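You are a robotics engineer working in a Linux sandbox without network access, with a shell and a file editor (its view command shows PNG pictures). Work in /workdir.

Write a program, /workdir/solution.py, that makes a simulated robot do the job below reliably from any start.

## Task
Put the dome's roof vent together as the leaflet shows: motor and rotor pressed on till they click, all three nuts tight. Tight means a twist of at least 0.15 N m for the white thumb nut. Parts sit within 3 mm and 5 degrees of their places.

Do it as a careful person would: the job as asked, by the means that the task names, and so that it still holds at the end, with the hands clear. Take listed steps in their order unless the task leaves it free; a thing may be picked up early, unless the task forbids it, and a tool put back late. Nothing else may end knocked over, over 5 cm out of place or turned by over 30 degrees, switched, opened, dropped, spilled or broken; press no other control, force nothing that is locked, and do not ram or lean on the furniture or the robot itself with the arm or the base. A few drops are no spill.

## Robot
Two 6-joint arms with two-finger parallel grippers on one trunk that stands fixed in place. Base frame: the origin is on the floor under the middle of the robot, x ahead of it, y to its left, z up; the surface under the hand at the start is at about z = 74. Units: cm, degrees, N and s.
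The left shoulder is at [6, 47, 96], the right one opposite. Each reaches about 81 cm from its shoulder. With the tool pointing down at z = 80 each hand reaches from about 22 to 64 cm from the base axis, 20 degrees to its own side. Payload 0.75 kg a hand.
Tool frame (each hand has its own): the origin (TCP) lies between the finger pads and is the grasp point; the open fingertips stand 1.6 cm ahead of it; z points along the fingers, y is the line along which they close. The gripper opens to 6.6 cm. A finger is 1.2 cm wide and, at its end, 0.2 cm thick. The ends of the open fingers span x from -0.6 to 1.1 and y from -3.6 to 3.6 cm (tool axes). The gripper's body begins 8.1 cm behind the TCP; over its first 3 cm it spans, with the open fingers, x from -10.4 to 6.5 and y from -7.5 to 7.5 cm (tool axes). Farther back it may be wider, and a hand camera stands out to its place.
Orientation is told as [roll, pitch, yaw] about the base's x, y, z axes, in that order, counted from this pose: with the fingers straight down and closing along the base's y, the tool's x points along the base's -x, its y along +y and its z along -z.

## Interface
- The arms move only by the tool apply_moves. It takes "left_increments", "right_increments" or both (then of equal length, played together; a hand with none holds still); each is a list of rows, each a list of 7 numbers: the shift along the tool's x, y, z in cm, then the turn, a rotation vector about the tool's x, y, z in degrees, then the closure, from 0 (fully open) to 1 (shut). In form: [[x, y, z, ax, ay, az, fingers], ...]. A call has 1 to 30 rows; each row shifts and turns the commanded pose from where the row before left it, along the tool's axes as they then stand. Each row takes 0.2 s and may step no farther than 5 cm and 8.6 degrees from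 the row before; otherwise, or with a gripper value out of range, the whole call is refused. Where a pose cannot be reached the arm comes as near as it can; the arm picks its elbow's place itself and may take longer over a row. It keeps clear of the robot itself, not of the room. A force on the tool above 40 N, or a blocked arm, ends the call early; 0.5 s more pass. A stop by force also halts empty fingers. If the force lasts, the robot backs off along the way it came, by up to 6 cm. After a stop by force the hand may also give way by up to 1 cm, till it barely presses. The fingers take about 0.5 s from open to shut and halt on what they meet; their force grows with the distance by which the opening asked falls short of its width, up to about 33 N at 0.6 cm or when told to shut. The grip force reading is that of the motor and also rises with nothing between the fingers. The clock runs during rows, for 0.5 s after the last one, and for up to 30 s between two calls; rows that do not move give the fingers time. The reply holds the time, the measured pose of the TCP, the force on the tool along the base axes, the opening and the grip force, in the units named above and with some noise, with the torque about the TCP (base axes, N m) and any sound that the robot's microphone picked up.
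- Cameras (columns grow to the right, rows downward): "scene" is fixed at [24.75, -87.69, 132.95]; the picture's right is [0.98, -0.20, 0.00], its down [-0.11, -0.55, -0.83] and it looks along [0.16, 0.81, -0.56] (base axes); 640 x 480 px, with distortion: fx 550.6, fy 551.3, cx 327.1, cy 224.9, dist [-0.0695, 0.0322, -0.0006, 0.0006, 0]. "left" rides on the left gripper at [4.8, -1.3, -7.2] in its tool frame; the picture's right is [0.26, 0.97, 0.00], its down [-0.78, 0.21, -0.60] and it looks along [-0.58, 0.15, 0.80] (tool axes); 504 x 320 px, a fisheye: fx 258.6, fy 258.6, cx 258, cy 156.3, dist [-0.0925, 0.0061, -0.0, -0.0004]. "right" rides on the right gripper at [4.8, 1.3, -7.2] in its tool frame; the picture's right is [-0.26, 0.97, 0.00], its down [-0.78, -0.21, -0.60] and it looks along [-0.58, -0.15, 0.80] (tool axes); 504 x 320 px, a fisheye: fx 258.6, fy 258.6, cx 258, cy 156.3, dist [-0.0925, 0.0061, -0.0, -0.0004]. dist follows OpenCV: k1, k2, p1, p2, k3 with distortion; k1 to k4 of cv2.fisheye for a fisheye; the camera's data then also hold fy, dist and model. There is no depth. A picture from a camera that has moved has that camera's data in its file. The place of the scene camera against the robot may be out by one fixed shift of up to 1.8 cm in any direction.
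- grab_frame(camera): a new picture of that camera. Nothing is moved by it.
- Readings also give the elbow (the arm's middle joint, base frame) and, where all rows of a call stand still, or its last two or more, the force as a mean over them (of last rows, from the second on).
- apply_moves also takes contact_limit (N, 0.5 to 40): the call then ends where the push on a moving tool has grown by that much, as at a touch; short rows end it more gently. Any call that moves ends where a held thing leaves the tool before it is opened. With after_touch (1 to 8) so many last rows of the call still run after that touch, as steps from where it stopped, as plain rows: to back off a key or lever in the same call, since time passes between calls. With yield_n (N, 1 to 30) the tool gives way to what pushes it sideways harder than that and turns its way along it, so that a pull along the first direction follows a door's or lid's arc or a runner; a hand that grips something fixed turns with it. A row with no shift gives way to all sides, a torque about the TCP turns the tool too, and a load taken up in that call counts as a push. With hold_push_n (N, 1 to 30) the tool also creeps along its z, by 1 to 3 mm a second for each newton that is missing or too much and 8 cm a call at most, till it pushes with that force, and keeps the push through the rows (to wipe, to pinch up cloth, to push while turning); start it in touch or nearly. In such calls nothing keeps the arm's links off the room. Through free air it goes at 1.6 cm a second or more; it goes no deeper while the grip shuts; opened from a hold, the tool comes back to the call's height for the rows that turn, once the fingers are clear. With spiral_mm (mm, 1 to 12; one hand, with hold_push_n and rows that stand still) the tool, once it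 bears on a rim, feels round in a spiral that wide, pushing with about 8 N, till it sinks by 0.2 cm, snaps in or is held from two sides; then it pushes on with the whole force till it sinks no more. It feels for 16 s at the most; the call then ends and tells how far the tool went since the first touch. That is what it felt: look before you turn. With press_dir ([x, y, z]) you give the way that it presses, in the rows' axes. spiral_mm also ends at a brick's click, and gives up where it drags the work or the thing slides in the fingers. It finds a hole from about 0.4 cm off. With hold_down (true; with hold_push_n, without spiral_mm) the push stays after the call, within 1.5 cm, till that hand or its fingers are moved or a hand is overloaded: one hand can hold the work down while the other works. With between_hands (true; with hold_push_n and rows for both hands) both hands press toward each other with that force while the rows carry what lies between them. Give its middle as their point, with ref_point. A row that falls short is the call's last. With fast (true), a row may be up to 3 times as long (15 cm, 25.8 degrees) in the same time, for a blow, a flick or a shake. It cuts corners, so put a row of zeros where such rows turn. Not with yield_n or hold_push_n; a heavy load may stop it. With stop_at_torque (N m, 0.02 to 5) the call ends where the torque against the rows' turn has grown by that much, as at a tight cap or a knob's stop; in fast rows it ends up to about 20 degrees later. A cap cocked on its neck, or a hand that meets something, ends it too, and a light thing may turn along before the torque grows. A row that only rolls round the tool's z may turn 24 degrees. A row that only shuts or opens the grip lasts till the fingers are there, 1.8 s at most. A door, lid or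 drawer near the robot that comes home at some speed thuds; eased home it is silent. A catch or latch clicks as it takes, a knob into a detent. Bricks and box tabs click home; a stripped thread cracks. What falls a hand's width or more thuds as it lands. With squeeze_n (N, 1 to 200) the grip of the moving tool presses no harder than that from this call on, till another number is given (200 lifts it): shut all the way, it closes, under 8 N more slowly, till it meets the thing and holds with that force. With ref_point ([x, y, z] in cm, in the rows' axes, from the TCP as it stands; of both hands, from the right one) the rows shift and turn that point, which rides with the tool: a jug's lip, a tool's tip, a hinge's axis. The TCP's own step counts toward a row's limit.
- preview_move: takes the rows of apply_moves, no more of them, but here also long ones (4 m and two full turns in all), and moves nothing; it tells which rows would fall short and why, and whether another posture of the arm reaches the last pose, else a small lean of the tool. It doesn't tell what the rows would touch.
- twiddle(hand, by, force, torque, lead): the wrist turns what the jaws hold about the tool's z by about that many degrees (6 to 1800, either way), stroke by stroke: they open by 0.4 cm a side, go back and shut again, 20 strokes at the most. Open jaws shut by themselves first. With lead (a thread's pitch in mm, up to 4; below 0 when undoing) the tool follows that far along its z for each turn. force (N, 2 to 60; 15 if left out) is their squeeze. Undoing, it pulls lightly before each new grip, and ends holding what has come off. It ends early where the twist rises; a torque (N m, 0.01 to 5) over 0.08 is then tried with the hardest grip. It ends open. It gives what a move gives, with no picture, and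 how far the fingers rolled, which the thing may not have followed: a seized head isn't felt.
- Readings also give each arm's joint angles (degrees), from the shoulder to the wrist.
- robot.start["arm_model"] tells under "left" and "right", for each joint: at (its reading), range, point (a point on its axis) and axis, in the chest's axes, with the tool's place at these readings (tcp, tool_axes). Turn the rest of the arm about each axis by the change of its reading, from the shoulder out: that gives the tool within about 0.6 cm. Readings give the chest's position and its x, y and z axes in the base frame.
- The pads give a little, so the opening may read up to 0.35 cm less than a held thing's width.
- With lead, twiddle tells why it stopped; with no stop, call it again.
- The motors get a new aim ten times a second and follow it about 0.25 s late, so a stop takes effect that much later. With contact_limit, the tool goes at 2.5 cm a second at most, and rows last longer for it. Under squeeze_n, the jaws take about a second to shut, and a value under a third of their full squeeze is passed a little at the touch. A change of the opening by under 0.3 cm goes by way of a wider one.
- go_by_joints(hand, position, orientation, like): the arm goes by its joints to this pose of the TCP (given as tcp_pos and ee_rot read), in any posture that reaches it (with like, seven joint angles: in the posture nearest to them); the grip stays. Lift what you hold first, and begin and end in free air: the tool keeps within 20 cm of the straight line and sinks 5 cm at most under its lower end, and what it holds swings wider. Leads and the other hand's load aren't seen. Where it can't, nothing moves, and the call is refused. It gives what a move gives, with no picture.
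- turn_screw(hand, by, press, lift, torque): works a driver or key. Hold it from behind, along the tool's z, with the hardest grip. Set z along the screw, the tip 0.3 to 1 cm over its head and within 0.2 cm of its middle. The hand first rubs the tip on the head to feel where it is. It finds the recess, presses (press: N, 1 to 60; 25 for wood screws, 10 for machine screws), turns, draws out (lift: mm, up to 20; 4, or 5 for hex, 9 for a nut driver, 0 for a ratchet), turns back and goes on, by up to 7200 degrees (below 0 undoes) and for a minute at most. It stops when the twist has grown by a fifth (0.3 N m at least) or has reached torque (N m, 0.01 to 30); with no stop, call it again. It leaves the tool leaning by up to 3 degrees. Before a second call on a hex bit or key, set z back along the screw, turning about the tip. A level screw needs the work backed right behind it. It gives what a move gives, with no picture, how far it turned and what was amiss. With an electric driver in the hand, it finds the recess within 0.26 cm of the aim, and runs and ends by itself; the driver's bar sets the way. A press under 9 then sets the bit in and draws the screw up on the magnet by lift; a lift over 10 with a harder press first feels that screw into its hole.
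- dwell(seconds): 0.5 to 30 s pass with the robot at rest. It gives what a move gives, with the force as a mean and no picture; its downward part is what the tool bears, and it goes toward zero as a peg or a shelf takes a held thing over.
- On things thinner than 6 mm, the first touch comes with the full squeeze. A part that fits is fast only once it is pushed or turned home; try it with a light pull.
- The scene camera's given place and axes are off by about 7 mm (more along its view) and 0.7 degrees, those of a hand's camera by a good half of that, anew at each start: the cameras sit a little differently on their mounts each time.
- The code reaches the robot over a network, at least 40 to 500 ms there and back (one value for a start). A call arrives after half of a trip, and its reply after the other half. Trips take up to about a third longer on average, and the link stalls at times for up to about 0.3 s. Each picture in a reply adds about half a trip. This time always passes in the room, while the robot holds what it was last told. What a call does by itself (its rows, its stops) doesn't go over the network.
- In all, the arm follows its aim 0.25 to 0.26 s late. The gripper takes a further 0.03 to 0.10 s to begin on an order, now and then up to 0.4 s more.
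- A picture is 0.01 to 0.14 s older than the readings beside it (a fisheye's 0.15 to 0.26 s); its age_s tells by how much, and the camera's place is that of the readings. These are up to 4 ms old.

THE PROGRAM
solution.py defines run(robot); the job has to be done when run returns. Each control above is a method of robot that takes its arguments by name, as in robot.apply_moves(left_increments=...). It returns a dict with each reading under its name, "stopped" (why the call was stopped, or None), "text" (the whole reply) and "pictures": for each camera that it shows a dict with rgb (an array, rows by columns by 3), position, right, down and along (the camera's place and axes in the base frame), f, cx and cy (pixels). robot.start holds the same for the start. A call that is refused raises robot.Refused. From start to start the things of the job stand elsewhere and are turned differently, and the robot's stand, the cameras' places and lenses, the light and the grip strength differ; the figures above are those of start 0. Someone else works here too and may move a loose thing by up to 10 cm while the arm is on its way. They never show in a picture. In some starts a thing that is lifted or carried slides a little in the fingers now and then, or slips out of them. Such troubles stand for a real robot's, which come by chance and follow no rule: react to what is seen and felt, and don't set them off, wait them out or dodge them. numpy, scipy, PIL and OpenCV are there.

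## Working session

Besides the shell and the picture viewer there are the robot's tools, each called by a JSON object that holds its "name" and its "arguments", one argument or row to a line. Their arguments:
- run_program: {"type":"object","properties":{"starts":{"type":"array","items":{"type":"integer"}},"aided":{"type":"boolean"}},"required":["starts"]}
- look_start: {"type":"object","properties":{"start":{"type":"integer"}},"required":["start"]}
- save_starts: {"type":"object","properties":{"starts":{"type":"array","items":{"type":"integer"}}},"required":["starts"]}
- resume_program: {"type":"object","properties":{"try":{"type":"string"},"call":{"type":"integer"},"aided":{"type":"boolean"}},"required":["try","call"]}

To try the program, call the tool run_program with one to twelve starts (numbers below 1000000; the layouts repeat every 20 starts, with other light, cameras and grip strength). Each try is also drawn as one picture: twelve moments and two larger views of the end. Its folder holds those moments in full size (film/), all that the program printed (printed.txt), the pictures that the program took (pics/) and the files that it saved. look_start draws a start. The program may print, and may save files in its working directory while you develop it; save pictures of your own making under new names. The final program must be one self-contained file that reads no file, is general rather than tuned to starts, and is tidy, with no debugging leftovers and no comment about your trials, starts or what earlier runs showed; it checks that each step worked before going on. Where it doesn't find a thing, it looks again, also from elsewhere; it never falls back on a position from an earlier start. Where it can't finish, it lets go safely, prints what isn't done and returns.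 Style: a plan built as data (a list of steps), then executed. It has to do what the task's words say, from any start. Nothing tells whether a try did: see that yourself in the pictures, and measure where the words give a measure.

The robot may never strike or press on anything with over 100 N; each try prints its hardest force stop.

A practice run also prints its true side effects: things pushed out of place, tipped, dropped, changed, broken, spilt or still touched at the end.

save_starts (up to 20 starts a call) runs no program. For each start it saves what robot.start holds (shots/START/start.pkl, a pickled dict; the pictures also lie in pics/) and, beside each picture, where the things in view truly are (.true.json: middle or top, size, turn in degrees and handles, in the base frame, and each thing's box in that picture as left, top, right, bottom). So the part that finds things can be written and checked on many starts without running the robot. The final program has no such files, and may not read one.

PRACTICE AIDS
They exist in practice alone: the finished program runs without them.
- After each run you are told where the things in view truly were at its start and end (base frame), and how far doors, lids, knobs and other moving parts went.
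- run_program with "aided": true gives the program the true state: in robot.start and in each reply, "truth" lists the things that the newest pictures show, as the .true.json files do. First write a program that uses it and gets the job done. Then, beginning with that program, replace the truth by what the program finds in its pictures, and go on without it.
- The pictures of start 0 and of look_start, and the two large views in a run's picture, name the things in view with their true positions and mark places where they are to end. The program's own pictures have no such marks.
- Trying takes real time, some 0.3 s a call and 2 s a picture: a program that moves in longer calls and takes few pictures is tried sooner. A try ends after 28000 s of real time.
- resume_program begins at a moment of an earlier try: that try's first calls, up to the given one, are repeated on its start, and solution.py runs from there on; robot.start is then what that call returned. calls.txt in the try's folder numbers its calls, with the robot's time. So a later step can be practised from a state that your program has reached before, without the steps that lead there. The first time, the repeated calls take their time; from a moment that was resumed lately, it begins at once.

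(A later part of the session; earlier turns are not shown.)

```bash
cd /workdir && cat src/d_parts.py src/e_hand.py
```

```text
# ---------------------------------------------------------------- the parts (cm, origin under the middle)

FLANGE_TOP, CUP_FLOOR, CUP_TOP, LEDGE, RIM_TOP, POST_TOP, STUD_TOP = 0.7, 0.8, 1.7, 3.4, 4.2, 6.24, 7.5
MOTOR_TOP, SHAFT_TOP, HUB_TOP, SCREEN_TOP, PLATE_TOP, KNOB_TOP, NUT_TOP = 2.43, 3.5, 1.93, 2.73, 0.38, 2.02, 1.65
STUDS = [6.8 * heading(angle) for angle in (0, 120, 240)]


def housing_shape():
    shape = Shape().ring(8.21, FLANGE_TOP, 1, count=96, name="flange").ring(5.61, LEDGE, 1, side=1)
    shape.ring(4.757, RIM_TOP, -1, count=72).ring(5.057, RIM_TOP, 1, count=72)
    shape.ring(2.018, CUP_TOP, 1, count=36, name="cup").ring(1.56, CUP_TOP, -1, side=-1, count=24)
    shape.solid(4.79, 5.03, 0, RIM_TOP).solid(4.8, 5.6, LEDGE - 0.3, LEDGE).solid(1.68, 1.95, 0, CUP_TOP)
    for stud in STUDS:
        shape.wall(0.703, 1.2, POST_TOP - 0.5, at=stud, count=10, name="post")
        shape.ring(0.66, POST_TOP, 1, at=stud, count=14, name="post")
        shape.solid(0, 0.68, 0, POST_TOP, stud).solid(0, 0.25, 0, STUD_TOP, stud)
        for side in (1, -1):
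            offset = 0.31 * side * np.cross(UP, unit(stud)) + 0.67 * UP
            shape.line(2.3 * unit(stud) + offset, 4.4 * unit(stud) + offset, -side, name="spoke")
    return shape


def motor_shape():
    shape = Shape().ring(1.49, MOTOR_TOP, name="top").ring(1.535, 0, side=1, count=24)
    shape.ring(1.6, 2.02, side=1, name="band").ring(1.6, 1.235, side=1, name="band")
    return shape.wall(1.6, 0.4, 2.0).solid(0, 1.45, 0, MOTOR_TOP).solid(0, 0.17, 0, SHAFT_TOP)


def rotor_shape():
    shape = Shape().ring(1.187, HUB_TOP, count=32, name="hub").solid(0, 1.15, 0, HUB_TOP)
    for angle in range(0, 360, 72):
        root_low, tip_low, tip_high, root_high = np.array(
            [[2, -1.19, 0.19], [4.067, -1.666, 0.18], [4.067, 1.666, 0.87], [2, 1.19, 0.84]]) @ turn([0, 0, angle]).T
        shape.line(root_low, tip_low).line(tip_low, tip_high, count=7).line(tip_high, root_high)
    return shape


def screen_shape():
    inner, outer, foot = 5.18, 5.557, 0.06
    shape = Shape().ring(outer, SCREEN_TOP, -1, side=-1, count=96).ring(inner, SCREEN_TOP, 1, side=1, count=96)
    shape.ring(outer, foot, -1, side=1, count=96).ring(inner, foot, 1, side=-1, count=96)
    return shape.solid(inner, outer, foot, SCREEN_TOP)


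def hood_shape():
    shape = Shape().ring(8.215, PLATE_TOP, 1, count=96, name="plate").ring(2.08, KNOB_TOP, -1)
    shape.solid(0, 2.66, 0, KNOB_TOP).solid(0, 8.2, 0, PLATE_TOP)
    for angle in range(0, 360, 30):
        for radius, half, shade, count in ((5.475, 1.1, -1, 4), (3.03, 0.5, 1, 2)):
            middle, across = radius * heading(angle) + 0.435 * UP, half * heading(angle + 90)
            shape.line(middle - across, middle + across, shade, count)
        for side in (1, -1):
            along, offset = heading(angle + 15), 0.1 * side * heading(angle + 105) + 0.435 * UP
            shape.line(3.4 * along + offset, 5.4 * along + offset, -side, count=3)
    for stud in STUDS:
        shape.ring(0.33, PLATE_TOP, -1, at=stud, count=12, name="hole")
    return shape


def nut_shape():
    shape = Shape().ring(1.258, NUT_TOP).ring(0.319, NUT_TOP, -1, count=16, name="hole")
    return shape.ring(1.258, 0.7, side=1, count=32).solid(0, 1.25, 0.7, NUT_TOP).solid(0, 0.7, 0, 0.7)


@dataclass(eq=False)
class Part:
    """A kind of part: its looks, how it is held and where it goes on the housing."""
    name: str
    shape: Shape
    radius: float
    height: float
    mark: tuple            # the ring by which it is spotted: radius, z, blur, colour weights, sidedness, contrast
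    least: float           # the lowest score of a fit that counts as seeing it
    period: float = 0.0    # the turn after which it looks the same, 0 if it is round
    opening: float = 6.6   # of the fingers as they come down on it
    width: float = 0.0     # of the fingers when they hold it
    hold: tuple = (0, 0, 0)  # where the fingertips go: ahead of, left of and above its origin
    most_tilt: float = 0.0  # of the hand that fits it
    entry: float = 0.0     # height at which it first meets what it goes on
    seat: float = 0.0      # height at which it belongs
    cover: Shape = None    # what it hides of other things, if that is more than its shape does

    def __post_init__(self):
        self.cover = self.cover or self.shape

    def spread(self, shift, angle):
        """The likely error of its pose, for a fit."""
        return [shift, shift, shift, angle, angle, 2 * angle if self.period else 0.1]


LIGHT, ORANGE = np.ones(3) / 3, np.array([1.0, 0.0, -1.0])
HOUSING = Part("housing", housing_shape(), 8.2, 8.3, (8.2, 0.7, 0.2, LIGHT, 1, 0.03), 0.56, 120)
MOTOR = Part("motor", motor_shape(), 1.6, SHAFT_TOP, (1.5, 2.4, 0.12, LIGHT, 2, 0.015), 0.6,
             opening=5.5, width=3.06, hold=(0.0, 0, 1.3), most_tilt=8, entry=CUP_TOP, seat=CUP_FLOOR)
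ROTOR = Part("rotor", rotor_shape(), 4.4, HUB_TOP, (4.2, 0.5, 0.9, ORANGE, 1, 0.15), 0.6, 72,
             opening=5.0, width=2.24, hold=(0.0, 0, 1.15), most_tilt=8, entry=CUP_FLOOR + SHAFT_TOP, seat=3.3,
             cover=Shape().solid(0, 4.3, 0.2, 0.8).solid(0, 1.2, 0, HUB_TOP))
SCREEN = Part("screen", screen_shape(), 5.6, SCREEN_TOP, (5.4, 1.4, 0.3, LIGHT, 2, 0.03), 0.58,
              opening=3.0, width=0.32, hold=(0.0, -5.37, 1.4), most_tilt=8, entry=RIM_TOP, seat=LEDGE)
HOOD = Part("hood", hood_shape(), 8.2, KNOB_TOP, (5.5, 0.44, 0.3, -ORANGE, 1, 0.05), 0.55, 120,
            opening=6.6, width=5.25, hold=(0.2, 0, 0.85), most_tilt=38, entry=STUD_TOP, seat=POST_TOP)
NUT = Part("nut", nut_shape(), 1.3, NUT_TOP, (1.26, 1.65, 0.12, LIGHT, 1, 0.03), 0.72,
           opening=4.5, width=2.33, hold=(-0.1, 0, 0.6), most_tilt=2, entry=STUD_TOP, seat=POST_TOP + PLATE_TOP)

WITH_MOTOR = HOUSING.shape.carrying(MOTOR.shape, MOTOR.seat * UP)
WITH_ROTOR = HOUSING.shape.carrying(ROTOR.cover, ROTOR.seat * UP)
WITH_SCREEN = WITH_ROTOR.carrying(SCREEN.shape, SCREEN.seat * UP)
WITH_HOOD = WITH_SCREEN.carrying(HOOD.shape, HOOD.seat * UP)


# ---------------------------------------------------------------- finding parts

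TABLE = 74.0
CELL = 0.2
BENCH = np.stack(np.meshgrid(np.arange(18, 68, CELL), np.arange(-54, 26, CELL), [TABLE]), -1)[:, :, 0]


def hints(picture, part, lift, count):
    """The spots on the bench, or lift above it, where the picture looks most like the part's ring."""
    radius, z, blur, tint, sidedness, faint = part.mark
    pixels = picture.project(apply(inverse(picture.camera), BENCH + (lift + z) * UP))
    flat = cv2.GaussianBlur(np.log(sample(picture.smooth, pixels) + 25) @ tint, (0, 0), blur / CELL)
    along_y, along_x = np.gradient(flat * blur / CELL)
    slope = along_x + 1j * along_y
    field = (slope / np.hypot(np.abs(slope), faint)) ** sidedness * picture.shows(pixels)
    steps = CELL * np.arange(-int(1.5 * radius / CELL), int(1.5 * radius / CELL) + 1)
    inward = -steps - 1j * steps[:, None]
    ring = np.exp(-0.5 * ((np.abs(inward) - radius) / (0.08 + 0.025 * radius)) ** 2)
    kernel = ring * np.exp(1j * sidedness * np.angle(inward)) / ring.sum()
    score = sum(cv2.filter2D(half(field), -1, half(kernel), borderType=cv2.BORDER_CONSTANT) for half in (np.real, np.imag))
    spots = []
    while len(spots) < count and score.max() > 0.25:
        spots.append(BENCH[np.unravel_index(score.argmax(), score.shape)])
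        score[norm(BENCH - spots[-1]) < max(2.0, 0.5 * radius)] = 0
    return [spot + lift * UP for spot in spots]


def best(fits):
    """The best of some fits; holes count extra, as they alone tell the hood's like-looking turns apart."""
    return max(fits, key=lambda fit: fit.score + 0.3 * fit.share("hole"))


def spun(place, period):
    """A pose turned in small steps through all the ways that look different."""
    return [place @ pose(rotation=turn([0, 0, yaw])) for yaw in np.arange(-period / 2, period / 2, 5)] or [place]


def track(sight, guess, spread, reach, reaches=(6, 4, 3, 2, 2)):
    """The best fit within reach pixels of a guess."""
    return best(Fit([sight], start, spread, reaches, guess) for start in (guess, sweep(sight, guess, reach)[1]))


def recognise(sight, spot, period):
    """The best fit of an upright shape near a spot, whichever way it is turned."""
    eye = sight.camera[:3, 3]

    def centred(place, reach):
        score, place = sweep(sight, place, reach)
        ray = place[:3, 3] - eye
        return score, shifted(place, ray * (spot[2] - place[2, 3]) / min(ray[2], -1))
    _, middle = centred(pose(spot), 12)
    if period:
        turned = (centred(place, 4) for place in spun(pose(spot), period) + spun(middle, period))
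        starts = [place for _, place in sorted(turned, key=lambda found: -found[0])[:8]]
    else:
        starts = [pose(spot), middle] + [shifted(middle, 0.011 * norm(spot - eye) * heading(way)) for way in range(0, 360, 60)]
    return best(Fit([sight], start, [2, 2, 0.3, 0.7, 0.7, 10 if period else 0.1]) for start in starts)


def tinges(sight, place, radius, z):
    """The colours, as logarithms, all round a ring about a part's axis."""
    points = apply(inverse(sight.camera) @ place, [radius * heading(angle) + z * UP for angle in range(0, 360, 15)])
    return np.log(sample(sight.picture.smooth, sight.picture.project(points)) + 25)


def convincing(sight, part, fit):
    """Whether a fit shows the part itself and not something like it."""
    def tinge(radius, z):
        return np.median(tinges(sight, fit.place, radius, z), 0)
    eye = apply(inverse(fit.place), sight.camera[:3, 3])
    if fit.score < part.least or norm(eye) > 52 or fit.count < min(0.5 * sight.shape.outline(eye)[-1].sum(), 70):
        return False
    if part is MOTOR:
        top = tinges(sight, fit.place, 1.05, MOTOR_TOP)
        return fit.share("top") > 0.6 and np.abs(top - np.roll(top, 2, 0)).mean() < 0.11 and abs(top.mean(0) @ ORANGE) < 0.3
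    if part is ROTOR:
        return (tinge(0.7, HUB_TOP) - tinge(5.5, 0)) @ ORANGE > 0.15
    if part is NUT:
        return fit.share("hole") > 0.6 and (tinge(0.8, NUT_TOP) - tinge(0, NUT_TOP)) @ LIGHT > 0.12
    return True


def sightings(picture, part, near=()):
    """Fits of all parts of a kind that stand upright in a picture, the clearest first."""
    sight, found = Sight(picture, part.shape), []
    fits = [recognise(sight, spot, part.period) for spot in [*near, *hints(picture, part, 0, 7 if part.radius < 2 else 3)]]
    for fit in sorted(fits, key=lambda fit: -fit.score):
        if convincing(sight, part, fit) and all(apart(fit.place, other.place) > 2 for other in found):
            found.append(fit)
    return found if part is NUT else found[:1]


# ---------------------------------------------------------------- the hands

FULL_WIDTH = 6.6
FINGER_TIP = 1.6
FROM_TIPS = pose([-0.37, 0, -FINGER_TIP])  # the tool as seen from the middle of the fingertips
WRIST_LENGTH = 20.0
ARM_REACH = 58.0
STIFFNESS = 15.0  # N for each cm by which the tool is told to go below what it rests on
USUAL_LAG = np.array([[-0.2, -1.7, -0.45, -0.3, -0.35, -0.3], [0.2, 0.2, 0.55, 0.3, 0.3, 0.3]])
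FINGER_HULLS = [  # x, distance outward from the pad, z
    [(-0.12, 0, 1.6), (0.86, 0, 1.6), (0.86, 0.22, 1.6), (-1.3, 0.32, -1.7), (1.51, 0.32, -1.7), (1.51, 1.65, -1.7)],
    [(-1.3, 0.32, -1.7), (1.51, 0.32, -1.7), (1.51, 1.65, -1.7), (-2.3, 0.6, -4.4), (2.05, 0.6, -4.4), (2.05, 2.8, -4.4)],
    [(-2.3, 0.6, -4.4), (2.5, 0.65, -4.4), (2.52, 2.8, -4.25), (3.0, 0.7, -5.3), (3.0, 2.9, -5.3),
     (-2.9, 0.6, -7.0), (2.0, 0.6, -7.5), (2.0, 4.0, -7.0), (-2.9, 4.0, -7.0)],
]
GRIPPER_BODY = [(x, y, -8.1) for x in (-10.4, -6, 6.5) for y in (-2.5, 2.5)] + [(x, y, -8.1) for x in (-3, 3) for y in (-7.5, 7.5)]


class Trouble(Exception):
    """Something did not go as it should have."""


def fingers_shape(width):
    shape = Shape()
    for side in (1, -1):
        back_root, back_tip, tip_back, tip_front, front_tip, front_root = (
            (x, side * (width / 2 + y), z) for x, y, z in (
                (-2.2, 0.57, -4.17), (-0.18, 0.012, 1.43), (0.1, 0, FINGER_TIP), (0.7, 0, FINGER_TIP),
                (0.89, 0.29, 1.43), (1.505, 1.64, -1.67)))
        shape.line(back_root, back_tip, side, 16).line(tip_back, tip_front, side, 6).line(front_tip, front_root, side, 16)
    return shape


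def finger_hulls(width):
    """The corners, in the tool's frame, of the convex pieces of both fingers."""
    return [(np.array(hull) + [0, width / 2, 0]) * [1, side, 1] for hull in FINGER_HULLS for side in (1, -1)]


class Arm:
    """The kinematics of one arm."""

    def __init__(self, model, chest):
        self.live = [index for index, (low, high) in enumerate(model["range"]) if high > low]
        self.rest = np.array(model["at"])[self.live]
        self.points = apply(chest, np.array(model["point"])[self.live])
        self.axes = unit(np.array(model["axis"])[self.live] @ chest[:3, :3].T)
        self.home = chest @ pose(model["tcp"], Rotation.from_matrix(np.array(model["tool_axes"]).T).as_matrix())
        self.shoulder = self.points[1]

    def forward(self, joints):
        """The tool's pose and its change per degree of each joint."""
        frame, axes, points = np.eye(4), [], []
        rotations = Rotation.from_rotvec(self.axes * np.radians(joints - self.rest)[:, None]).as_matrix()
        for axis, point, rotation in zip(self.axes, self.points, rotations):
            axes.append(frame[:3, :3] @ axis)
            points.append(apply(frame, point))
            frame = frame @ pose(point - rotation @ point, rotation)
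        frame = frame @ self.home
        return frame, np.hstack([np.radians(np.cross(axes, frame[:3, 3] - np.array(points))), axes]).T

    def solve(self, target, joints):
        for _ in range(60):
            frame, jacobian = self.forward(joints)
            step = np.linalg.solve(jacobian.T @ jacobian + 1e-5 * np.eye(6), jacobian.T @ gap(target, frame))
            joints = joints + step * min(1, 10 / max(np.abs(step).max(), 1e-9))
            if np.abs(step).max() < 1e-3:
                break
        return joints


class Hand:
    """One arm with its gripper and camera.

    Its joints truly stand at their readings plus `bias`, and friction leaves each behind its
    command by `lag[0]` when it turns one way and by `lag[1]` the other way. Both are learnt on the go.
    `load` is the part in its fingers and `grasp` the pose of that part in the tool's frame;
    `caught` tells that the load is held by something else as well. `pair` lists both hands.
    """

    def __init__(self, robot, side, pair):
        start = robot.start
        self.robot, self.side, self.pair = robot, side, pair
        pair.append(self)
        self.arm = Arm(start["arm_model"][side], pose(start["chest position"], np.array(start["chest axes"]).T))
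        self.bias, self.bias_spread = np.zeros(6), np.diag([0.5, 1.0, 1.0, 2.0, 2.0, 0.5]) ** 2
        self.lag = USUAL_LAG
        self.load, self.grasp, self.caught, self.clicks = None, np.eye(4), False, 0
        self.read(start)
        self.command = self.arm.forward(self.joints)[0]
        self.opening = self.width
        picture = Picture(start["pictures"][side])
        self.mount = self.given_mount = inverse(self.command) @ picture.camera
        self.calibrated = self.calibrate(picture)

    def read(self, reply):
        """Notes the readings of a reply."""
        axes = Rotation.from_euler("xyz", reply[self.side + "_ee_rot"], degrees=True).as_matrix() @ FINGERS_DOWN
        joints = np.array(reply[self.side + "_joint angles"])[self.arm.live]
        self.joints = self.arm.solve(pose(reply[self.side + "_tcp_pos"], axes), joints)
        self.width = reply[self.side + "_width"]
        self.force = np.array(reply[self.side + "_ft_force"])
        self.twist = -float(np.array(reply[self.side + "_torque"]) @ axes[:, 2])

    @property
    def tool(self):
        return self.arm.forward(self.joints + self.bias)[0]

    def facing(self, place):
        """The direction in which the arm points when it reaches for a place."""
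        return bearing(place[:3, 3] - self.arm.shoulder)

    def overreach(self, tool):
        """By how much a pose, or one a little above it, lies beyond the arm's easy reach."""
        wrist = apply(tool, [0, 0, -WRIST_LENGTH]) - self.arm.shoulder
        return max(norm(wrist) - ARM_REACH, norm(wrist + 6 * UP) - ARM_REACH, 16 - norm(wrist))

    def reaches(self, tool):
        return self.overreach(tool) < 0

    def bulk(self, width):
        """Points, in the tool's frame, that bound the gripper and its load from below."""
        points = [GRIPPER_BODY, *finger_hulls(width)]
        if self.load:
            points.append(apply(self.grasp, [self.load.radius * heading(angle) for angle in range(0, 360, 20)]))
        return np.concatenate(points)

    # seeing

    def look(self):
        """A new picture from the hand's camera, with the fingers masked."""
        picture = Picture(self.call("grab_frame", camera=self.side)["pictures"][self.side])
        self.joints = self.arm.solve(picture.camera @ inverse(self.given_mount), self.joints)
        if not self.calibrated and not self.load:
            self.calibrated = self.calibrate(picture)
        picture.camera = self.tool @ self.mount
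        self.mask_fingers(picture)
        return picture

    def mask_fingers(self, picture):
        mask = np.zeros_like(picture.usable)
        for corners in finger_hulls(self.width):
            points = corners + np.linspace(0, 1, 5)[:, None, None, None] * (corners[:, None] - corners)
            pixels = picture.project(apply(inverse(self.mount), points.reshape(-1, 3)))
            cv2.fillConvexPoly(mask, cv2.convexHull(np.round(pixels).astype(np.int32)), 1)
        picture.usable[cv2.dilate(mask, np.ones((7, 7), np.uint8)) > 0] = 0

    def calibrate(self, picture):
        """Finds how the camera sits on its mount from the outlines of the empty fingers."""
        sight = Sight(picture, fingers_shape(self.width), self.mount)
        starts = [sweep(sight, pose(depth * self.mount[:3, 2]), 24) for depth in np.arange(-1.2, 1.3, 0.3)]
        fits = [Fit([sight], start, [0.4, 0.4, 0.4, 0.3, 0.3, 0.3], expected=np.eye(4))
                for _, start in sorted(starts, key=lambda found: -found[0])[:3]]
        best = max(fits, key=lambda fit: fit.score)
        if best.score > 0.75:
            self.mount = inverse(best.place) @ self.mount
        return best.score > 0.75

    def level(self, place):
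        """Corrects the bias so that a thing seen at place stands flat on the table; gives its new pose."""
        tool, jacobian = self.arm.forward(self.joints + self.bias)
        jacobian[:3] += np.radians(np.cross(jacobian[3:].T, place[:3, 3] - tool[:3, 3])).T
        miss = np.append(TABLE - place[2, 3], gap(upright(place), place)[3:5])
        slopes, spread = jacobian[2:5], self.bias_spread + np.diag([0, 0.1, 0.15, 0.4, 0.4, 0]) ** 2
        gain = spread @ slopes.T @ np.linalg.inv(slopes @ spread @ slopes.T + np.diag([0.1, 0.3, 0.3]) ** 2)
        self.bias, self.bias_spread = self.bias + gain @ miss, spread - gain @ slopes @ spread
        return self.tool @ inverse(tool) @ place

    # moving

    def call(self, control, **arguments):
        """Runs one of the robot's controls and notes what it read and heard; a stop relaxes both arms."""
        reply = getattr(self.robot, control)(**arguments)
        heard = str(reply.get("heard"))
        self.clicks += ("snap" in heard or "click" in heard) - ("pop" in heard)
        for hand in self.pair:
            if hand.side + "_tcp_pos" in reply:
                hand.read(reply)
            if reply.get("stopped"):
                hand.command = hand.arm.forward(hand.joints)[0]
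        return reply

    def play(self, steps, **options):
        """Plays steps of the tool as rows; gives the reason if they were cut short."""
        closure = float(np.clip(1 - self.opening / FULL_WIDTH, 0, 1))
        rows = [np.round([*step[:3, 3], *turn_of(step), closure], 5).tolist() for step in steps]
        for first in range(0, len(rows), 30):
            reply = self.call("apply_moves", **{self.side + "_increments": rows[first:first + 30]}, **options)
            reason = reply["stopped"] or next((key for key in reply if "out of reach" in key), None)
            if reason:
                self.command = self.arm.forward(self.joints)[0]
                return reason
        return None

    def send(self, commands, **options):
        """Takes the commanded pose through a list of poses."""
        steps = [inverse(before) @ after for before, after in zip([self.command] + commands, commands)]
        self.command = commands[-1]
        reason = self.play(steps, **options)
        if self.load and (self.width < 0.4 * self.load.width or "left the tool" in str(reason)):
            lost, self.load = self.load, None
            raise Trouble(f"the {lost.name} left the fingers")
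        if reason:
            raise Trouble(f"the {self.side} hand was stopped ({reason})")

    def follow(self, path, free=True):
        """Takes the joints along a path, commanding each ahead of its friction."""
        commands = [self.command]
        for before, after in zip([self.joints] + path, path):
            forward = np.clip((after - before) * len(path) / 0.1 + 0.5, 0, 1)
            command = self.arm.forward(after + self.lag[0] + forward * (self.lag[1] - self.lag[0]))[0]
            commands += between(commands[-1], command, 4.8, 8.4)
        self.send(commands[1:])
        if free and self.force[2] > 22:
            raise Trouble(f"the {self.side} hand came down on something")
        if free:
            short = np.clip(path[-1] - self.joints, -1, 1)
            learnt = self.lag + short * (0.1 + 0.2 * np.array([1 - forward, forward]))
            self.lag = np.sort(np.clip(learnt, USUAL_LAG - 1.5, USUAL_LAG + 1.5), 0)

    def move(self, *targets, step=3.5, free=True):
        """Goes in straight lines through the targets, at step cm a row."""
        frames, path = [self.tool], [self.joints]
        for target in targets:
            frames += between(frames[-1], target, step, 7.5)
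        for frame in frames[1:]:
            path.append(self.arm.solve(frame, path[-1] + self.bias) - self.bias)
        self.follow(path[1:], free)

    def miss(self, target):
        """How far the tool is from a pose, as the shift and turn of its load."""
        point = pose(self.grasp[:3, 3] if self.load else FINGER_TIP * UP)
        return gap(target @ point, self.tool @ point)

    def trim(self, target, rise=0.0, free=True):
        """Takes up a small sideways miss with the wrist, which sticks less, while the arm only rises or sinks."""
        joints = self.arm.solve(shifted(self.tool, rise * UP), self.joints + self.bias)
        weights = np.array([1, 1, 0.1])
        slopes, miss = self.arm.forward(joints)[1][[0, 1, 5], 3:] * weights[:, None], self.miss(target)[[0, 1, 5]] * weights
        wrist = np.append(np.zeros(3), np.linalg.solve(slopes.T @ slopes + 0.002 * np.eye(3), 0.9 * slopes.T @ miss))
        self.follow(list(np.linspace(self.joints, joints - self.bias, int(abs(rise) / 0.2) + 2)[1:] + wrist), free)

    def settle(self, target, within, height=0.15):
        """Goes to a pose, and again until the readings agree with it."""
        for _ in range(6):
            miss = self.miss(target)
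            if abs(miss[2]) > height or norm(miss[:2]) > max(0.3, within) or norm(miss[3:]) > 1.2:
                self.move(target, step=1.5)
            elif norm(miss[:2]) > within:
                self.trim(target)
            else:
                return

    def bear(self, force):
        """Pushes down with about this force."""
        self.move(shifted(self.tool, -force / STIFFNESS * UP), step=0.25, free=False)

    def roll(self, angle, rate=23.5, **options):
        """Rolls the tool about the axis of its load, or its own; tells whether it got all the way."""
        count = int(abs(angle) / rate) + 1
        pivot = np.append(self.grasp[:2, 3], 0) if self.load else np.zeros(3)
        self.command = self.command @ pose(pivot, turn([0, 0, angle])) @ pose(-pivot)
        return not self.play([pose(rotation=turn([0, 0, angle / count]))] * count, ref_point=pivot.tolist(), **options)

    def grip(self, width):
        """Opens or shuts the fingers to a width."""
        self.opening, self.load, self.caught = width, None, False
        self.send([self.command])
```

```bash
cd /workdir && sed -n 1,345p src/f_job.py
```

```text
# ---------------------------------------------------------------- the job

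VIEWS = {  # where each hand looks over the bench from: x, y, height above it, yaw
    "right": [(29, -22, 26, 15), (28, -6, 23, 30), (28, -36, 22, 15), (40, -30, 24, 15), (40, -10, 22, 30),
              (26, -14, 16, 40), (32, -1, 18, 60), (36, -22, 16, -10)],
    "left": [(28, 8, 24, -15), (40, 12, 20, -20)],
}
RESTS = {"right": (30, -36, 24, 20), "left": (27, 28, 23, -45)}
THREAD_PITCH, THREAD_TURNS, STROKE = 0.1, 6, 330
# Twists on a nut in N m as read, which takes in the wrist's friction and lies well above what the nut keeps.
SLACK, FIRM, TIGHT = 0.13, 0.24, 0.42


def station(x, y, height, yaw):
    return pose([x, y, TABLE + height], hand_axes(yaw))


def pinch(part, place, yaw, tilt):
    """The tool's pose for gripping a part that stands at place."""
    lean = swing(UP, place[:3, 2]) if lean_of(place) > 5 else np.eye(3)
    fingertips = pose(turn([0, 0, yaw]) @ part.hold, hand_axes(yaw, tilt))
    return pose(place[:3, 3], lean) @ fingertips @ FROM_TIPS


class Job:
    """What is known of the bench, and the moves that put the vent together on it.

    `vent` is the shape of what has been built and `site` its pose; `loose` lists the parts that
    lie about, each with its pose, and `spots` all places where one has been seen lying.
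    `turned` tells for each stud how far its nut has been turned, and `tight` which ones are done.
    """

    def __init__(self, robot):
        self.right = Hand(robot, "right", [])
        self.left = Hand(robot, "left", self.right.pair)
        self.vent, self.site, self.site_from_left = HOUSING.shape, None, None
        self.wanted, self.loose, self.spots = [HOOD, SCREEN, ROTOR, MOTOR, NUT], [], []
        self.brought, self.turned, self.tight = None, {}, []
        self.first_yaw, self.pressing = None, None

    @property
    def topped(self):
        return HOOD not in self.wanted

    # getting about

    def crowding(self, points, margin, but=None):
        """How deep points lie under the tops of the things that stand within margin of them."""
        depth = 0.0
        for part, place in self.loose + [(HOUSING, self.site)] * (self.site is not None):
            near = norm(points[:, :2] - place[:2, 3]) < part.radius + margin
            if near.any() and (but is None or apart(place, but) > part.radius):
                depth = max(depth, place[2, 3] + part.height + margin - points[near, 2].min())
        return depth

    def travel(self, hand, target):
        """Takes a hand to a pose, over whatever stands on the way."""
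        path, bulk = [hand.tool] + between(hand.tool, target, 2.8, 7), hand.bulk(max(hand.width, hand.opening))
        lacks = [max(self.crowding(points, 2.0), TABLE + 4.5 - points[:, 2].min()) for points in (apply(tool, bulk) for tool in path)]
        order = np.arange(len(path))
        lifts = np.max(lacks - 2.0 * np.abs(order - order[:, None]), 1)
        hand.move(*[shifted(tool, lift * UP) for tool, lift in zip(path, lifts)], target)

    def rest(self, hand):
        if apart(hand.tool, station(*RESTS[hand.side])) > 3:
            self.travel(hand, station(*RESTS[hand.side]))

    def make_room_for(self, hand):
        self.rest(self.left if hand is self.right else self.right)

    # looking for things

    def views(self, hands):
        """Pictures of the bench from one place after another."""
        for hand in hands:
            self.make_room_for(hand)
            if not hand.load:
                hand.opening = FULL_WIDTH
            for view in VIEWS[hand.side]:
                self.travel(hand, station(*view))
                yield hand.look()

    def notice(self, picture):
        """Notes where a picture shows loose parts."""
        for part in self.wanted:
            for place in (upright(fit.place) for fit in sightings(picture, part)):
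                larger = [(kind, where) for kind, where in self.loose + [(HOUSING, self.site)] if kind is HOUSING or kind.radius > 2 * part.radius]
                if all(apart(place, where) > kind.radius for kind, where in larger):
                    self.forget(part, place)
                    self.loose.append((part, place))
                    self.spots += [place] * all(apart(place, spot) > 2 for spot in self.spots)

    def forget(self, part, place):
        self.loose = [(kind, where) for kind, where in self.loose
                      if kind is not part or (part is NUT and apart(where, place) > 2.5)]

    def find_vent(self):
        """Finds the housing, with what is on it, and looks at it from close above."""
        if self.site is not None and (self.overlook() or (self.brought is HOOD and not self.topped)):
            return
        vent = replace(HOUSING, shape=WITH_HOOD if self.topped else self.vent)
        for picture in self.views([self.right]):
            spots = [spot - HOOD.seat * UP for spot in hints(picture, HOOD, HOOD.seat, 2)] if self.topped else []
            for fit in sightings(picture, vent, spots):
                self.site = self.numbered(upright(fit.place))
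                if self.overlook():
                    return
        raise Trouble("the housing was not found")

    def numbered(self, site):
        """A pose of the housing, turned by thirds so that each stud keeps its number; at first 0 is the one away from the left arm."""
        change = bearing(site[:3, 0]) - (self.left.facing(site) - 20 if self.site is None else bearing(self.site[:3, 0]))
        return site @ pose(rotation=turn([0, 0, wrap(change, 120) - change]))

    def fit_vent(self, sight, spread, reach, pivot=np.zeros(3)):
        """Fits the vent near where it stood; with the hood on, it may have swung about a pivot."""
        fit = track(sight, upright(self.site), spread, reach)
        if self.topped and (fit.score < 0.78 or fit.share("hole") < 0.55):
            swings = (pose(pivot, turn([0, 0, angle])) @ pose(-pivot) for angle in range(-45, 46, 5))
            fit = best(track(sight, upright(self.site) @ swung, spread, reach) for swung in swings)
        return fit

    def overlook(self):
        """Measures the vent from above and levels the right hand on it; tells whether it was there."""
        hand = self.right
        self.make_room_for(hand)
        yaw = hand.facing(self.site)
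        above = (pose(self.site[:3, 3] + 16 * UP - back * heading(yaw), hand_axes(yaw)) for back in range(4, 30))
        self.travel(hand, next(filter(hand.reaches, above)))
        sight = Sight(hand.look(), self.vent)
        fit = self.fit_vent(sight, [2, 2, 1, 3, 3, 4], 40)
        if fit.score > HOUSING.least:
            self.site = hand.level(Fit([sight], fit.place, [2, 2, 1, 3, 3, 4]).place)
        return fit.score > HOUSING.least

    def seek(self, part):
        """Where a part of this kind lies."""
        def known():
            return [place for kind, place in self.loose if kind is part]
        if not known():
            for picture in self.views([self.right, self.left]):
                self.notice(picture)
                if known():
                    break
            else:
                raise Trouble(f"no {part.name} was found")
        return min(known(), key=lambda place: norm(place[:3, 3] - self.right.arm.shoulder))

    def survey(self):
        self.find_vent()
        self.first_yaw = bearing(self.site[:3, 0])
        for picture in self.views([self.right]):
            self.notice(picture)
            if len(self.loose) >= len(self.wanted) + len(STUDS) - 1:
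                break

    # picking up and putting down

    def approach(self, hand, part, place):
        """The cost, yaw and tilt of a hand's best way to grip a part."""
        bulk, ways = hand.bulk(part.opening), [(np.inf, 0, 0)]
        for aside in range(-75, 76, 15):
            yaw = hand.facing(place) + aside
            for tilt in range(0, 50, 2):
                tool = pinch(part, place, yaw, tilt)
                if hand.reaches(tool):
                    crowding = sum(min(self.crowding(apply(tool, bulk), margin, place), 1) for margin in (-0.8, 0, 0.6))
                    ways.append((tilt + 0.05 * abs(aside) + 10 * crowding, yaw, tilt))
                    break
        return min(ways)

    def fetch(self, part):
        """Gets a part into the right hand; one that lies too far off is first put nearer."""
        for _ in range(5):
            place = self.seek(part)
            cost, _, tilt = self.approach(self.right, part, place)
            direct = cost < np.inf and tilt <= part.most_tilt
            hand = self.right if direct else min(self.right, self.left, key=lambda hand: self.approach(hand, part, place))
            if self.take(hand, part, place):
                if direct:
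                    return
                self.put_down(hand)
        raise Trouble(f"the {part.name} was not where it had been seen")

    def take(self, hand, part, place):
        """Grips a part that was seen at a place; tells whether it was still there."""
        cost, yaw, tilt = self.approach(hand, part, place)
        self.forget(part, place)
        if cost == np.inf:
            raise Trouble(f"the {part.name} lies out of reach")
        self.make_room_for(hand)
        hand.opening = FULL_WIDTH
        self.travel(hand, shifted(pinch(part, place, yaw, tilt), turn([0, 0, yaw]) @ [-2, -part.hold[1], 6]))
        picture = hand.look()
        place = next((fit.place for fit in sightings(picture, part, near=[place[:3, 3]]) if apart(fit.place, place) < 3), None)
        if place is None:
            self.notice(picture)
            return False
        self.forget(part, place)
        while tilt < 50 and not hand.reaches(pinch(part, place, yaw, tilt)):
            tilt += 1
        hand.opening = part.opening
        self.travel(hand, shifted(pinch(part, place, yaw, tilt), 2.2 * UP))
        for lift, within in ((2.2, 0.25), (0, 0.1), (0, 0.1)):
            hand.settle(shifted(pinch(part, place, yaw, tilt), lift * UP), within, 1.5 * within)
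            fit = track(Sight(hand.look(), part.shape), place, part.spread(0.6, 0.5), 16)
            if fit.score < 0.8 * part.least or apart(fit.place, place) > 1:
                raise Trouble(f"the {part.name} was lost from sight as the hand came down")
            place = fit.place
            miss = hand.miss(pinch(part, place, yaw, tilt))
            if norm(miss[:2]) < 0.2 and abs(miss[2]) < 0.25:
                break
        hand.grip(0)
        if abs(hand.width - part.width) > min(0.35, 0.6 * part.width):
            raise Trouble(f"the fingers did not close on the {part.name}")
        hand.load, hand.grasp = part, inverse(hand.tool) @ place
        self.check_load(hand, hand.look())
        return True

    def check_load(self, hand, picture):
        """Measures how the part sits in the fingers now; gives its pose."""
        part, sight = hand.load, Sight(picture, hand.load.shape, covers=[(HOUSING.shape, self.site)])
        fit = Fit([sight], hand.tool @ hand.grasp, part.spread(0.15, 1), (4, 3, 2, 2))
        slid = track(sight, hand.tool @ hand.grasp, part.spread(0.6, 6), 24, (10, 7, 5, 3, 2, 2))
        if slid.score > fit.score + 0.08 and (slid.score > 0.6 or fit.score < 0.4):
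            fit = slid
        if fit.score < 0.4:
            raise Trouble(f"the {part.name} was not seen to sit well in the fingers")
        hand.grasp = inverse(hand.tool) @ fit.place
        return fit.place

    def holding_at(self, hand, position, yaw):
        """The tool's pose, turned to yaw, in which its load stands upright at a position."""
        axes = hand.grasp[:3, :3].T
        return pose(position, turn([0, 0, yaw + 90 - bearing(axes[:, 1])])) @ inverse(hand.grasp)

    def put_down(self, hand):
        """Stands the held part on a free spot that the right hand reaches well."""
        part, bulk = hand.load, hand.bulk(hand.load.opening)

        def cost(place):
            tool = self.holding_at(hand, place[:3, 3], hand.facing(place))
            again = shifted(pinch(part, place, self.right.facing(place), part.most_tilt), 2 * heading(self.right.facing(place)))
            crowding = sum(min(self.crowding(apply(tool, bulk), margin), 1) for margin in (-0.8, 0, 1, 2))
            return 1000 * (not hand.reaches(tool)) + 100 * (not self.right.reaches(again)) + 50 * crowding + apart(place, hand.tool)
        spots = [spot[:2, 3] for spot in self.spots]
        place = min((pose([*(one + share * (other - one)), TABLE]) for one in spots for other in spots for share in (0.25, 0.5)), key=cost)
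        tool = self.holding_at(hand, place[:3, 3], hand.facing(place))
        self.travel(hand, shifted(tool, 2 * UP))
        hand.settle(shifted(tool, 1.0 * UP), 0.3, 0.3)
        self.touch_down(hand)
        place = upright(hand.tool @ hand.grasp)
        self.let_go(hand, 5)
        self.loose.append((part, place))

    def touch_down(self, hand):
        """Lowers a hand until something bears it."""
        for _ in range(8):
            before = hand.tool[2, 3]
            hand.bear(7)
            if before - hand.tool[2, 3] < 0.15:
                return

    def let_go(self, hand, lift):
        """Opens the fingers a little where they are, and draws them off."""
        hand.bear(0)
        hand.grip(min(hand.width + 1.4, FULL_WIDTH))
        hand.move(shifted(hand.tool, 2 * UP), shifted(hand.tool, lift * UP), step=1.5)

    def draw_nearer(self):
        """Slides the vent by its nearest stud if it stands at the very end of the right arm's reach."""
        hand = self.right

        def at(point):
            place = upright(self.site @ pose(point + (NUT.seat - 0.35) * UP))
            return pinch(NUT, place, hand.facing(place), 0)
        for _ in range(3):
            beyond = hand.overreach(at(np.zeros(3)))
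            if beyond < 1:
                return
            near = min(STUDS, key=lambda stud: hand.overreach(at(stud)))
            way = -(beyond + 1) * heading(hand.facing(self.site))
            self.make_room_for(hand)
            hand.opening = NUT.opening
            self.travel(hand, shifted(at(near), 3 * UP))
            self.see_vent(hand.look())
            hand.settle(at(near), 0.15)
            hand.grip(0)
            hand.move(shifted(hand.tool, way + 0.15 * UP), step=0.3, free=False)
            self.let_go(hand, 5)
            self.site = shifted(self.site, way)
            self.find_vent()
        raise Trouble("the housing stands out of reach")

    # fitting

    def see_vent(self, picture, *hiding, pivot=np.zeros(3)):
        """Measures the vent in a picture of the right camera; hiding gives parts, with their poses, that cover some of it."""
        sight = Sight(picture, self.vent, covers=[(part.cover, place) for part, place in hiding])
        fit = self.fit_vent(sight, [1, 1, 0.5, 1, 1, 4], 24, pivot)
        if fit.score < (0.62 if self.topped else 0.42):
            raise Trouble("the housing was not seen where it had stood")
        self.site = self.right.level(fit.place)
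        picture.camera = self.right.tool @ self.right.mount

    def gauge(self):
        """Looks at the held part and the vent together; gives the part's pose in the vent's frame."""
        hand = self.right
        picture = hand.look()
        held = self.check_load(hand, picture)
        if hand.load is HOOD:
            sits = self.side_view(inverse(self.site) @ held)
            if sits is None:
                raise Trouble("the hood and the housing were not both seen from the side")
            self.site = held @ inverse(sits)
        else:
            self.see_vent(picture, (hand.load, held))
        return inverse(self.site) @ hand.tool @ hand.grasp

    def stand_by(self):
        """Brings the left camera to where it sees under the hood, which hides the studs from the right one."""
        hand, yaw = self.left, self.left.facing(self.site)
        beside = (pose(self.site[:3, 3] + 10 * UP - back * heading(yaw - 10), hand_axes(yaw - 15, 25)) for back in range(15, 40))
        target = next(filter(hand.reaches, beside))
        if apart(hand.tool, target) > 3:
            hand.opening, self.site_from_left = FULL_WIDTH, upright(self.site)
            self.travel(hand, target)

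    def side_view(self, guess):
        """The hood's pose in the vent's frame as the left camera sees it."""
        picture, spread, reaches = self.left.look(), [1.5, 1.5, 1.5, 4, 4, 4], (10, 7, 5, 3, 2, 2)
        hood = track(Sight(picture, HOOD.shape), self.site_from_left @ guess, spread, 40, reaches)
        below = Sight(picture, WITH_SCREEN, covers=[(HOOD.shape, hood.place)])
        vent = best(track(below, start, spread, 24) for start in (self.site_from_left, hood.place @ inverse(guess)))
        if hood.score < HOOD.least or vent.score < 0.5:
            return None
        self.site_from_left = self.left.level(vent.place)
        return inverse(vent.place) @ hood.place

    def over(self, spot, z, yaw):
        """The right tool's pose that has its load at height z over a spot of the vent, the hand turned to about yaw."""
        hand = self.right
        tool = self.holding_at(hand, apply(self.site, spot + z * UP), yaw)
        if hand.load is HOOD:
            thirds = round(bearing((inverse(self.site) @ tool @ hand.grasp)[:3, 0]) / 120)
```

```bash
cd /workdir && sed -n 345,680p src/f_job.py
```

```text
            thirds = round(bearing((inverse(self.site) @ tool @ hand.grasp)[:3, 0]) / 120)
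            return self.site @ pose(z * UP, turn([0, 0, 120 * thirds])) @ inverse(hand.grasp)
        if hand.load is NUT:
            return pose(apply(self.site, spot + z * UP), hand_axes(yaw)) @ pose(-hand.grasp[:3, 3])
        return tool

    def insert(self, spot, yaw, depth):
        """Lowers the held part till it is in by depth; where it lands on an edge, lifts it and aims anew."""
        hand, part = self.right, self.right.load
        self.gauge()
        hand.settle(self.over(spot, part.entry + 1.2, yaw), 0.2, 0.3)
        for attempt in range(8):
            aim = spot + 0.05 * np.sqrt(max(attempt - 1, 0)) * heading(137 * attempt)
            for within in (0.1, 0.1, 0.14):
                miss = self.gauge()[:3, 3] - aim - (part.entry + 0.4) * UP
                if norm(miss[:2]) < within and abs(miss[2]) < 0.25:
                    break
                hand.settle(self.over(aim, part.entry + 0.4, yaw), 0.07)
            target = self.over(aim, part.entry - depth - 0.25, yaw)
            hand.trim(target, hand.miss(target)[2], free=False)
            sits = self.gauge()
            if sits[2, 3] < part.entry - 0.5 * depth and norm(sits[:2, 3] - spot[:2]) < 0.25:
                hand.caught = True
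                return
            hand.move(self.over(spot, part.entry + 1.0, yaw), step=1)
        raise Trouble(f"the {part.name} did not go in")

    def between_studs(self):
        """The right hand's yaw at which its fingers open between the studs."""
        facing = self.right.facing(self.site)
        return facing + wrap(bearing(self.site[:3, 0]) + 30 - facing, 120)

    def sits(self, part):
        """Looks for a part on the middle of the vent; gives its pose in the vent's frame, or None."""
        if part is HOOD:
            self.stand_by()
            return self.side_view(pose(HOOD.seat * UP))
        hand, yaw = self.right, self.between_studs()
        hand.opening = FULL_WIDTH
        self.travel(hand, pose(self.site[:3, 3] + 12 * UP - 1.5 * heading(yaw), hand_axes(yaw)))
        picture = hand.look()
        self.see_vent(picture, (part, self.site @ pose(part.seat * UP)))
        sight = Sight(picture, part.shape, covers=[(HOUSING.shape, self.site)])
        seats = spun(self.site @ pose(part.seat * UP), part.period)
        fit = best(Fit([sight], seat, [0.02, 0.02, 0.1, 0.3, 0.3, 10 if part.period else 0.1], (4, 3, 2, 2)) for seat in seats)
        if fit.score < 0.5:
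            fit = recognise(sight, apply(self.site, part.entry * UP), part.period)
        return inverse(self.site) @ fit.place if fit.score > 0.5 else None

    def press_home(self, top):
        """Presses on the middle of the vent with the fingertips till it clicks."""
        hand, yaw = self.right, self.between_studs()

        def fingertips(z):
            return pose(apply(self.site, z * UP), hand_axes(yaw)) @ FROM_TIPS
        hand.opening = 1.1
        hand.settle(fingertips(top + 1.6), 0.15, 0.3)
        hand.settle(fingertips(top + 0.6), 0.08)
        hand.trim(fingertips(top), hand.miss(fingertips(top))[2], free=False)
        self.bear_till_click()
        hand.move(hand.tool, shifted(hand.tool, 4 * UP), step=1.5)

    def bear_till_click(self):
        for force in (8, 12, 16, 20, 24, 28):
            if self.right.clicks <= 0 and self.right.force[2] < 32:
                self.right.bear(force)

    def set_on(self, part):
        """Brings a part to the middle of the vent, pushes it down into place and lets go."""
        hand = self.right
        if not hand.load:
            self.draw_nearer()
            self.fetch(part)
        yaw = hand.facing(self.site) + 25 if part is HOOD else self.between_studs()
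        self.brought, hand.clicks = part, 0
        self.travel(hand, self.over(np.zeros(3), STUD_TOP + 2, yaw))
        if part is HOOD:
            self.stand_by()
        self.insert(np.zeros(3), yaw, 0.25 if part is MOTOR else 0.6)
        self.touch_down(hand)
        if part is MOTOR:
            self.bear_till_click()
        self.let_go(hand, 5)

    def mount(self, part, top, built):
        """Puts a part on the middle of the vent; one with a top to press on is pressed till it clicks."""
        def centred():
            return sits is not None and norm(sits[:2, 3]) < 0.3 and lean_of(sits) < 4 and sits[2, 3] < part.entry - 0.2
        sits = self.sits(part) if self.brought is part else None
        if not centred():
            if sits is not None:
                self.take(self.right, part, self.site @ sits)
            self.set_on(part)
            sits = self.sits(part)
        if top and centred() and self.right.clicks <= 0:
            self.press_home(sits[2, 3] + top)
            sits = self.sits(part)
        if not centred() or abs(sits[2, 3] - part.seat) > 0.35:
            raise Trouble(f"the {part.name} was not seen in its seat")
        if top and self.right.clicks <= 0:
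            raise Trouble(f"the {part.name} did not click")
        self.vent = built
        self.wanted.remove(part)

    # nuts

    def stroke_start(self, stud):
        """The hand's yaw over a stud from which the wrist can roll farthest clockwise."""
        return self.right.facing(self.site @ pose(STUDS[stud])) + STROKE / 2

    def nut_place(self, stud):
        """Where the nut on a stud should be after the turns it has had."""
        height = NUT.seat + THREAD_PITCH * max(THREAD_TURNS - self.turned[stud] / 360, 0)
        return upright(self.site @ pose(STUDS[stud] + height * UP))

    def see_nut(self, stud):
        """Measures the vent; gives the pose, in its frame, of the nut on this stud, or None."""
        picture = self.right.look()
        self.see_vent(picture, (NUT, self.nut_place(stud)), pivot=STUDS[stud])
        fit = track(Sight(picture, NUT.shape), self.nut_place(stud), [0.03, 0.03, 0.3, 1, 1, 0.1], 4)
        return inverse(self.site) @ fit.place if fit.score > 0.4 else None

    def find_nut(self, stud):
        """Brings the empty hand over a stud; gives the pose, in the vent's frame, of the nut on it, or None."""
        hand = self.right
        hand.opening = NUT.opening
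        self.travel(hand, shifted(pinch(NUT, self.nut_place(stud), self.stroke_start(stud) - STROKE / 2, 0), 3 * UP))
        return self.see_nut(stud)

    def start_nut(self, stud):
        """Sets a nut on a stud, unless one is there, and gives it its first turn; ends with a fresh grip on it."""
        hand = self.right
        self.draw_nearer()
        if stud not in self.turned or self.find_nut(stud) is None:
            self.fetch(NUT)
            self.travel(hand, self.over(STUDS[stud], STUD_TOP + 3, self.stroke_start(stud) - STROKE / 2))
            hand.roll(-STROKE / 2 - hand.joints[5])
            self.turned[stud] = 0
            self.insert(STUDS[stud], self.stroke_start(stud), 0.28)
            self.stroke(stud)
        self.grip_nut(stud)

    def hold_down(self, stud):
        """Holds the vent to the bench with the left fingertips, across the hood from a stud and clear of the right hand."""
        hand = self.left
        if self.pressing is not None:
            if hand.command is not self.pressing:
                hand.send(between(hand.command, self.pressing, 0.5, 2)[:-1] + [self.pressing])
            return
        if self.sits(HOOD) is None:
            raise Trouble("the vent was not seen from the side")
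        across = unit(self.site[:3, :3] @ STUDS[stud])
        spot = self.site_from_left[:3, 3] - 5.7 * heading(bearing(across)) + (NUT.seat + 0.7) * UP
        yaws = np.linspace(bearing(across), bearing(spot - hand.arm.shoulder), 20)
        tool = min((pose(spot, hand_axes(yaw, 64)) @ FROM_TIPS for yaw in yaws), key=lambda tool: max(hand.overreach(tool), -1))
        hand.opening = 0
        self.travel(hand, shifted(tool, 4 * UP))
        hand.settle(shifted(tool, 1.2 * UP), 0.4, 0.4)
        wrist = pose(-WRIST_LENGTH * UP)
        for nod in range(3, 13, 2):
            target = tool @ wrist @ pose(rotation=turn([0, nod, 0])) @ inverse(wrist)
            hand.move(target, step=0.4, free=False)
            if hand.miss(target)[2] < -1.5:
                self.pressing = hand.command
                return
        raise Trouble("the left fingertips did not come to rest on the hood")

    def lift_off(self):
        """Takes the left fingertips off the hood."""
        self.pressing = None
        if self.left.tool[2, 3] < TABLE + 9.5:
            self.left.move(shifted(self.left.tool, 4 * UP), step=1)

    def clasp(self, part, place):
        """Shuts the right hand on a part that sits on the vent."""
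        hand = self.right
        hand.grip(0)
        if abs(hand.width - part.width) > 0.3:
            raise Trouble(f"the fingers did not close on the {part.name}")
        hand.load, hand.grasp, hand.caught = part, inverse(hand.tool) @ place, True
        hand.grasp[1, 3] = 0

    def grip_nut(self, stud):
        """Takes a fresh grip on the nut on a stud, with the wrist rolled back; gives the height at which the nut was seen."""
        hand = self.right
        if hand.load:
            hand.bear(0)
            hand.grip(NUT.opening)
        elif apart(hand.tool, self.nut_place(stud)) > 2:
            self.find_nut(stud)
        hand.roll(-STROKE / 2 - hand.joints[5])
        for _ in range(4):
            nut = self.see_nut(stud)
            if nut is None:
                raise Trouble("the nut was not seen on its stud")
            target = pinch(NUT, self.nut_place(stud), self.stroke_start(stud), 0)
            far = norm(hand.miss(target)[:3]) > 0.7
            hand.settle(target, 0.15, 0.2)
            if not far:
                break
        self.clasp(NUT, self.nut_place(stud))
        return nut[2, 3]

    def stroke(self, stud):
        """Turns the held nut as far as the wrist goes, slowly near the thread's end; tells whether it ran freely."""
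        hand, first, turns = self.right, self.right.joints[5], self.turned[stud] / 360
        hand.bear(0 if 0.5 < turns < THREAD_TURNS + 1 else 7)
        free = hand.roll(STROKE / 2 - first, 23.5 if turns < THREAD_TURNS - 1.2 else 10, stop_at_torque=FIRM)
        self.turned[stud] += hand.joints[5] - first
        return free and hand.twist < SLACK

    def wring(self, stud):
        """Turns the held nut on slowly, as far as one grip keeps its hold; gives the highest twist that it stood."""
        hand, twists = self.right, [0.0]
        hand.bear(4)
        while len(twists) <= 4 and twists[-1] < TIGHT:
            hand.roll(14, 1.5)
            self.turned[stud] += 14
            twists.append(hand.twist)
        return max(twists)

    def tighten(self, stud):
        """Screws a nut down till it has stood a firm twist in three grips, or in two if one reached the full measure."""
        if not self.right.load:
            self.start_nut(stud)
        free, proofs, heights = True, 0, []
        for _ in range(THREAD_TURNS + 12):
            if self.pressing is not None or not free or self.turned[stud] / 360 > THREAD_TURNS - 1.6:
                self.hold_down(stud)
            twist = 0.0 if free else self.wring(stud)
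            proofs += (twist > FIRM) + (twist > TIGHT)
            free = twist < SLACK and self.stroke(stud)
            heights.append(self.grip_nut(stud))
            if proofs >= 3 and min(heights[-3:]) < NUT.seat + 0.25:
                self.tight.append(stud)
                self.vent = self.vent.carrying(NUT.shape, STUDS[stud] + NUT.seat * UP)
                return
        raise Trouble("the nut did not come tight on the hood")

    def turn_vent(self, angle):
        """Turns the vent on the spot, by the hood's knob, till it stands at this angle to how it first stood."""
        hand = self.right

        def knob(lift):
            place = upright(self.site @ pose((HOOD.seat + lift) * UP))
            return pinch(HOOD, place, hand.facing(place) - spin / 2, 0)
        self.lift_off()
        if hand.load:
            self.let_go(hand, 3)
        for _ in range(4):
            spin = wrap(self.first_yaw + angle - bearing(self.site[:3, 0]))
            if abs(spin) < 12:
                return
            self.make_room_for(hand)
            hand.roll(spin / 2 - hand.joints[5])
            hand.opening = FULL_WIDTH
            self.travel(hand, knob(3))
            for lift in (2, 0):
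                self.see_vent(hand.look())
                hand.settle(knob(lift), 0.2, 0.2)
            self.clasp(HOOD, self.site @ pose(HOOD.seat * UP))
            hand.bear(0)
            hand.roll(-spin, 8)
            self.site = upright(hand.tool @ hand.grasp) @ pose(-HOOD.seat * UP)
            self.let_go(hand, 4)
            self.find_vent()
        raise Trouble("the vent did not turn with the hand")

    # when things go wrong

    def recover(self):
        """Leaves both hands empty and above everything; a load that does not come along freely is let go of."""
        if self.pressing is not None:
            self.lift_off()
        for hand in (self.left, self.right):
            if hand.load and not hand.caught:
                hand.caught = True
                hand.move(shifted(hand.tool, 3 * UP), step=0.5)
            elif hand.load or hand.tool[2, 3] < TABLE + 12:
                self.let_go(hand, 5)
            if abs(hand.joints[5]) > 90:
                hand.roll(-hand.joints[5])
            if hand.load:
                self.make_room_for(hand)
                self.put_down(hand)

    def withdraw(self):
        self.recover()
        self.rest(self.left)
        self.rest(self.right)


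PLAN = [
    ("find the housing and the parts", Job.survey, ()),
    ("press the motor into its cup till it clicks", Job.mount, (MOTOR, MOTOR_TOP, WITH_MOTOR)),
    ("press the rotor onto the shaft till it clicks", Job.mount, (ROTOR, HUB_TOP, WITH_ROTOR)),
    ("set the screen on its ledge", Job.mount, (SCREEN, None, WITH_SCREEN)),
    ("set the hood on the studs", Job.mount, (HOOD, None, WITH_HOOD)),
    ("start the first nut", Job.start_nut, (0,)),
    ("tighten the first nut", Job.tighten, (0,)),
    ("turn the second stud to the front", Job.turn_vent, (-105,)),
    ("start the second nut", Job.start_nut, (1,)),
    ("tighten the second nut", Job.tighten, (1,)),
    ("turn the third stud to the front", Job.turn_vent, (-225,)),
    ("start the third nut", Job.start_nut, (2,)),
    ("tighten the third nut", Job.tighten, (2,)),
    ("turn the vent to how it first stood", Job.turn_vent, (0,)),
    ("take the hands clear", Job.withdraw, ()),
]
ATTEMPTS = 6


def carry_out(job, name, action, arguments):
    """Tries a step until it has worked; tells whether it did."""
    for attempt in range(ATTEMPTS):
        try:
            if attempt:
                job.recover()
                job.find_vent()
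            action(job, *arguments)
            return True
        except Trouble as trouble:
            print(f"{name}: {trouble}")
    return False


def run(robot):
    job = Job(robot)
    for index, step in enumerate(PLAN):
        if not carry_out(job, *step):
            print("Not done: " + "; ".join(name for name, _, _ in PLAN[index:]))
            carry_out(job, *PLAN[-1])
            return
    print("The vent is put together.")
```

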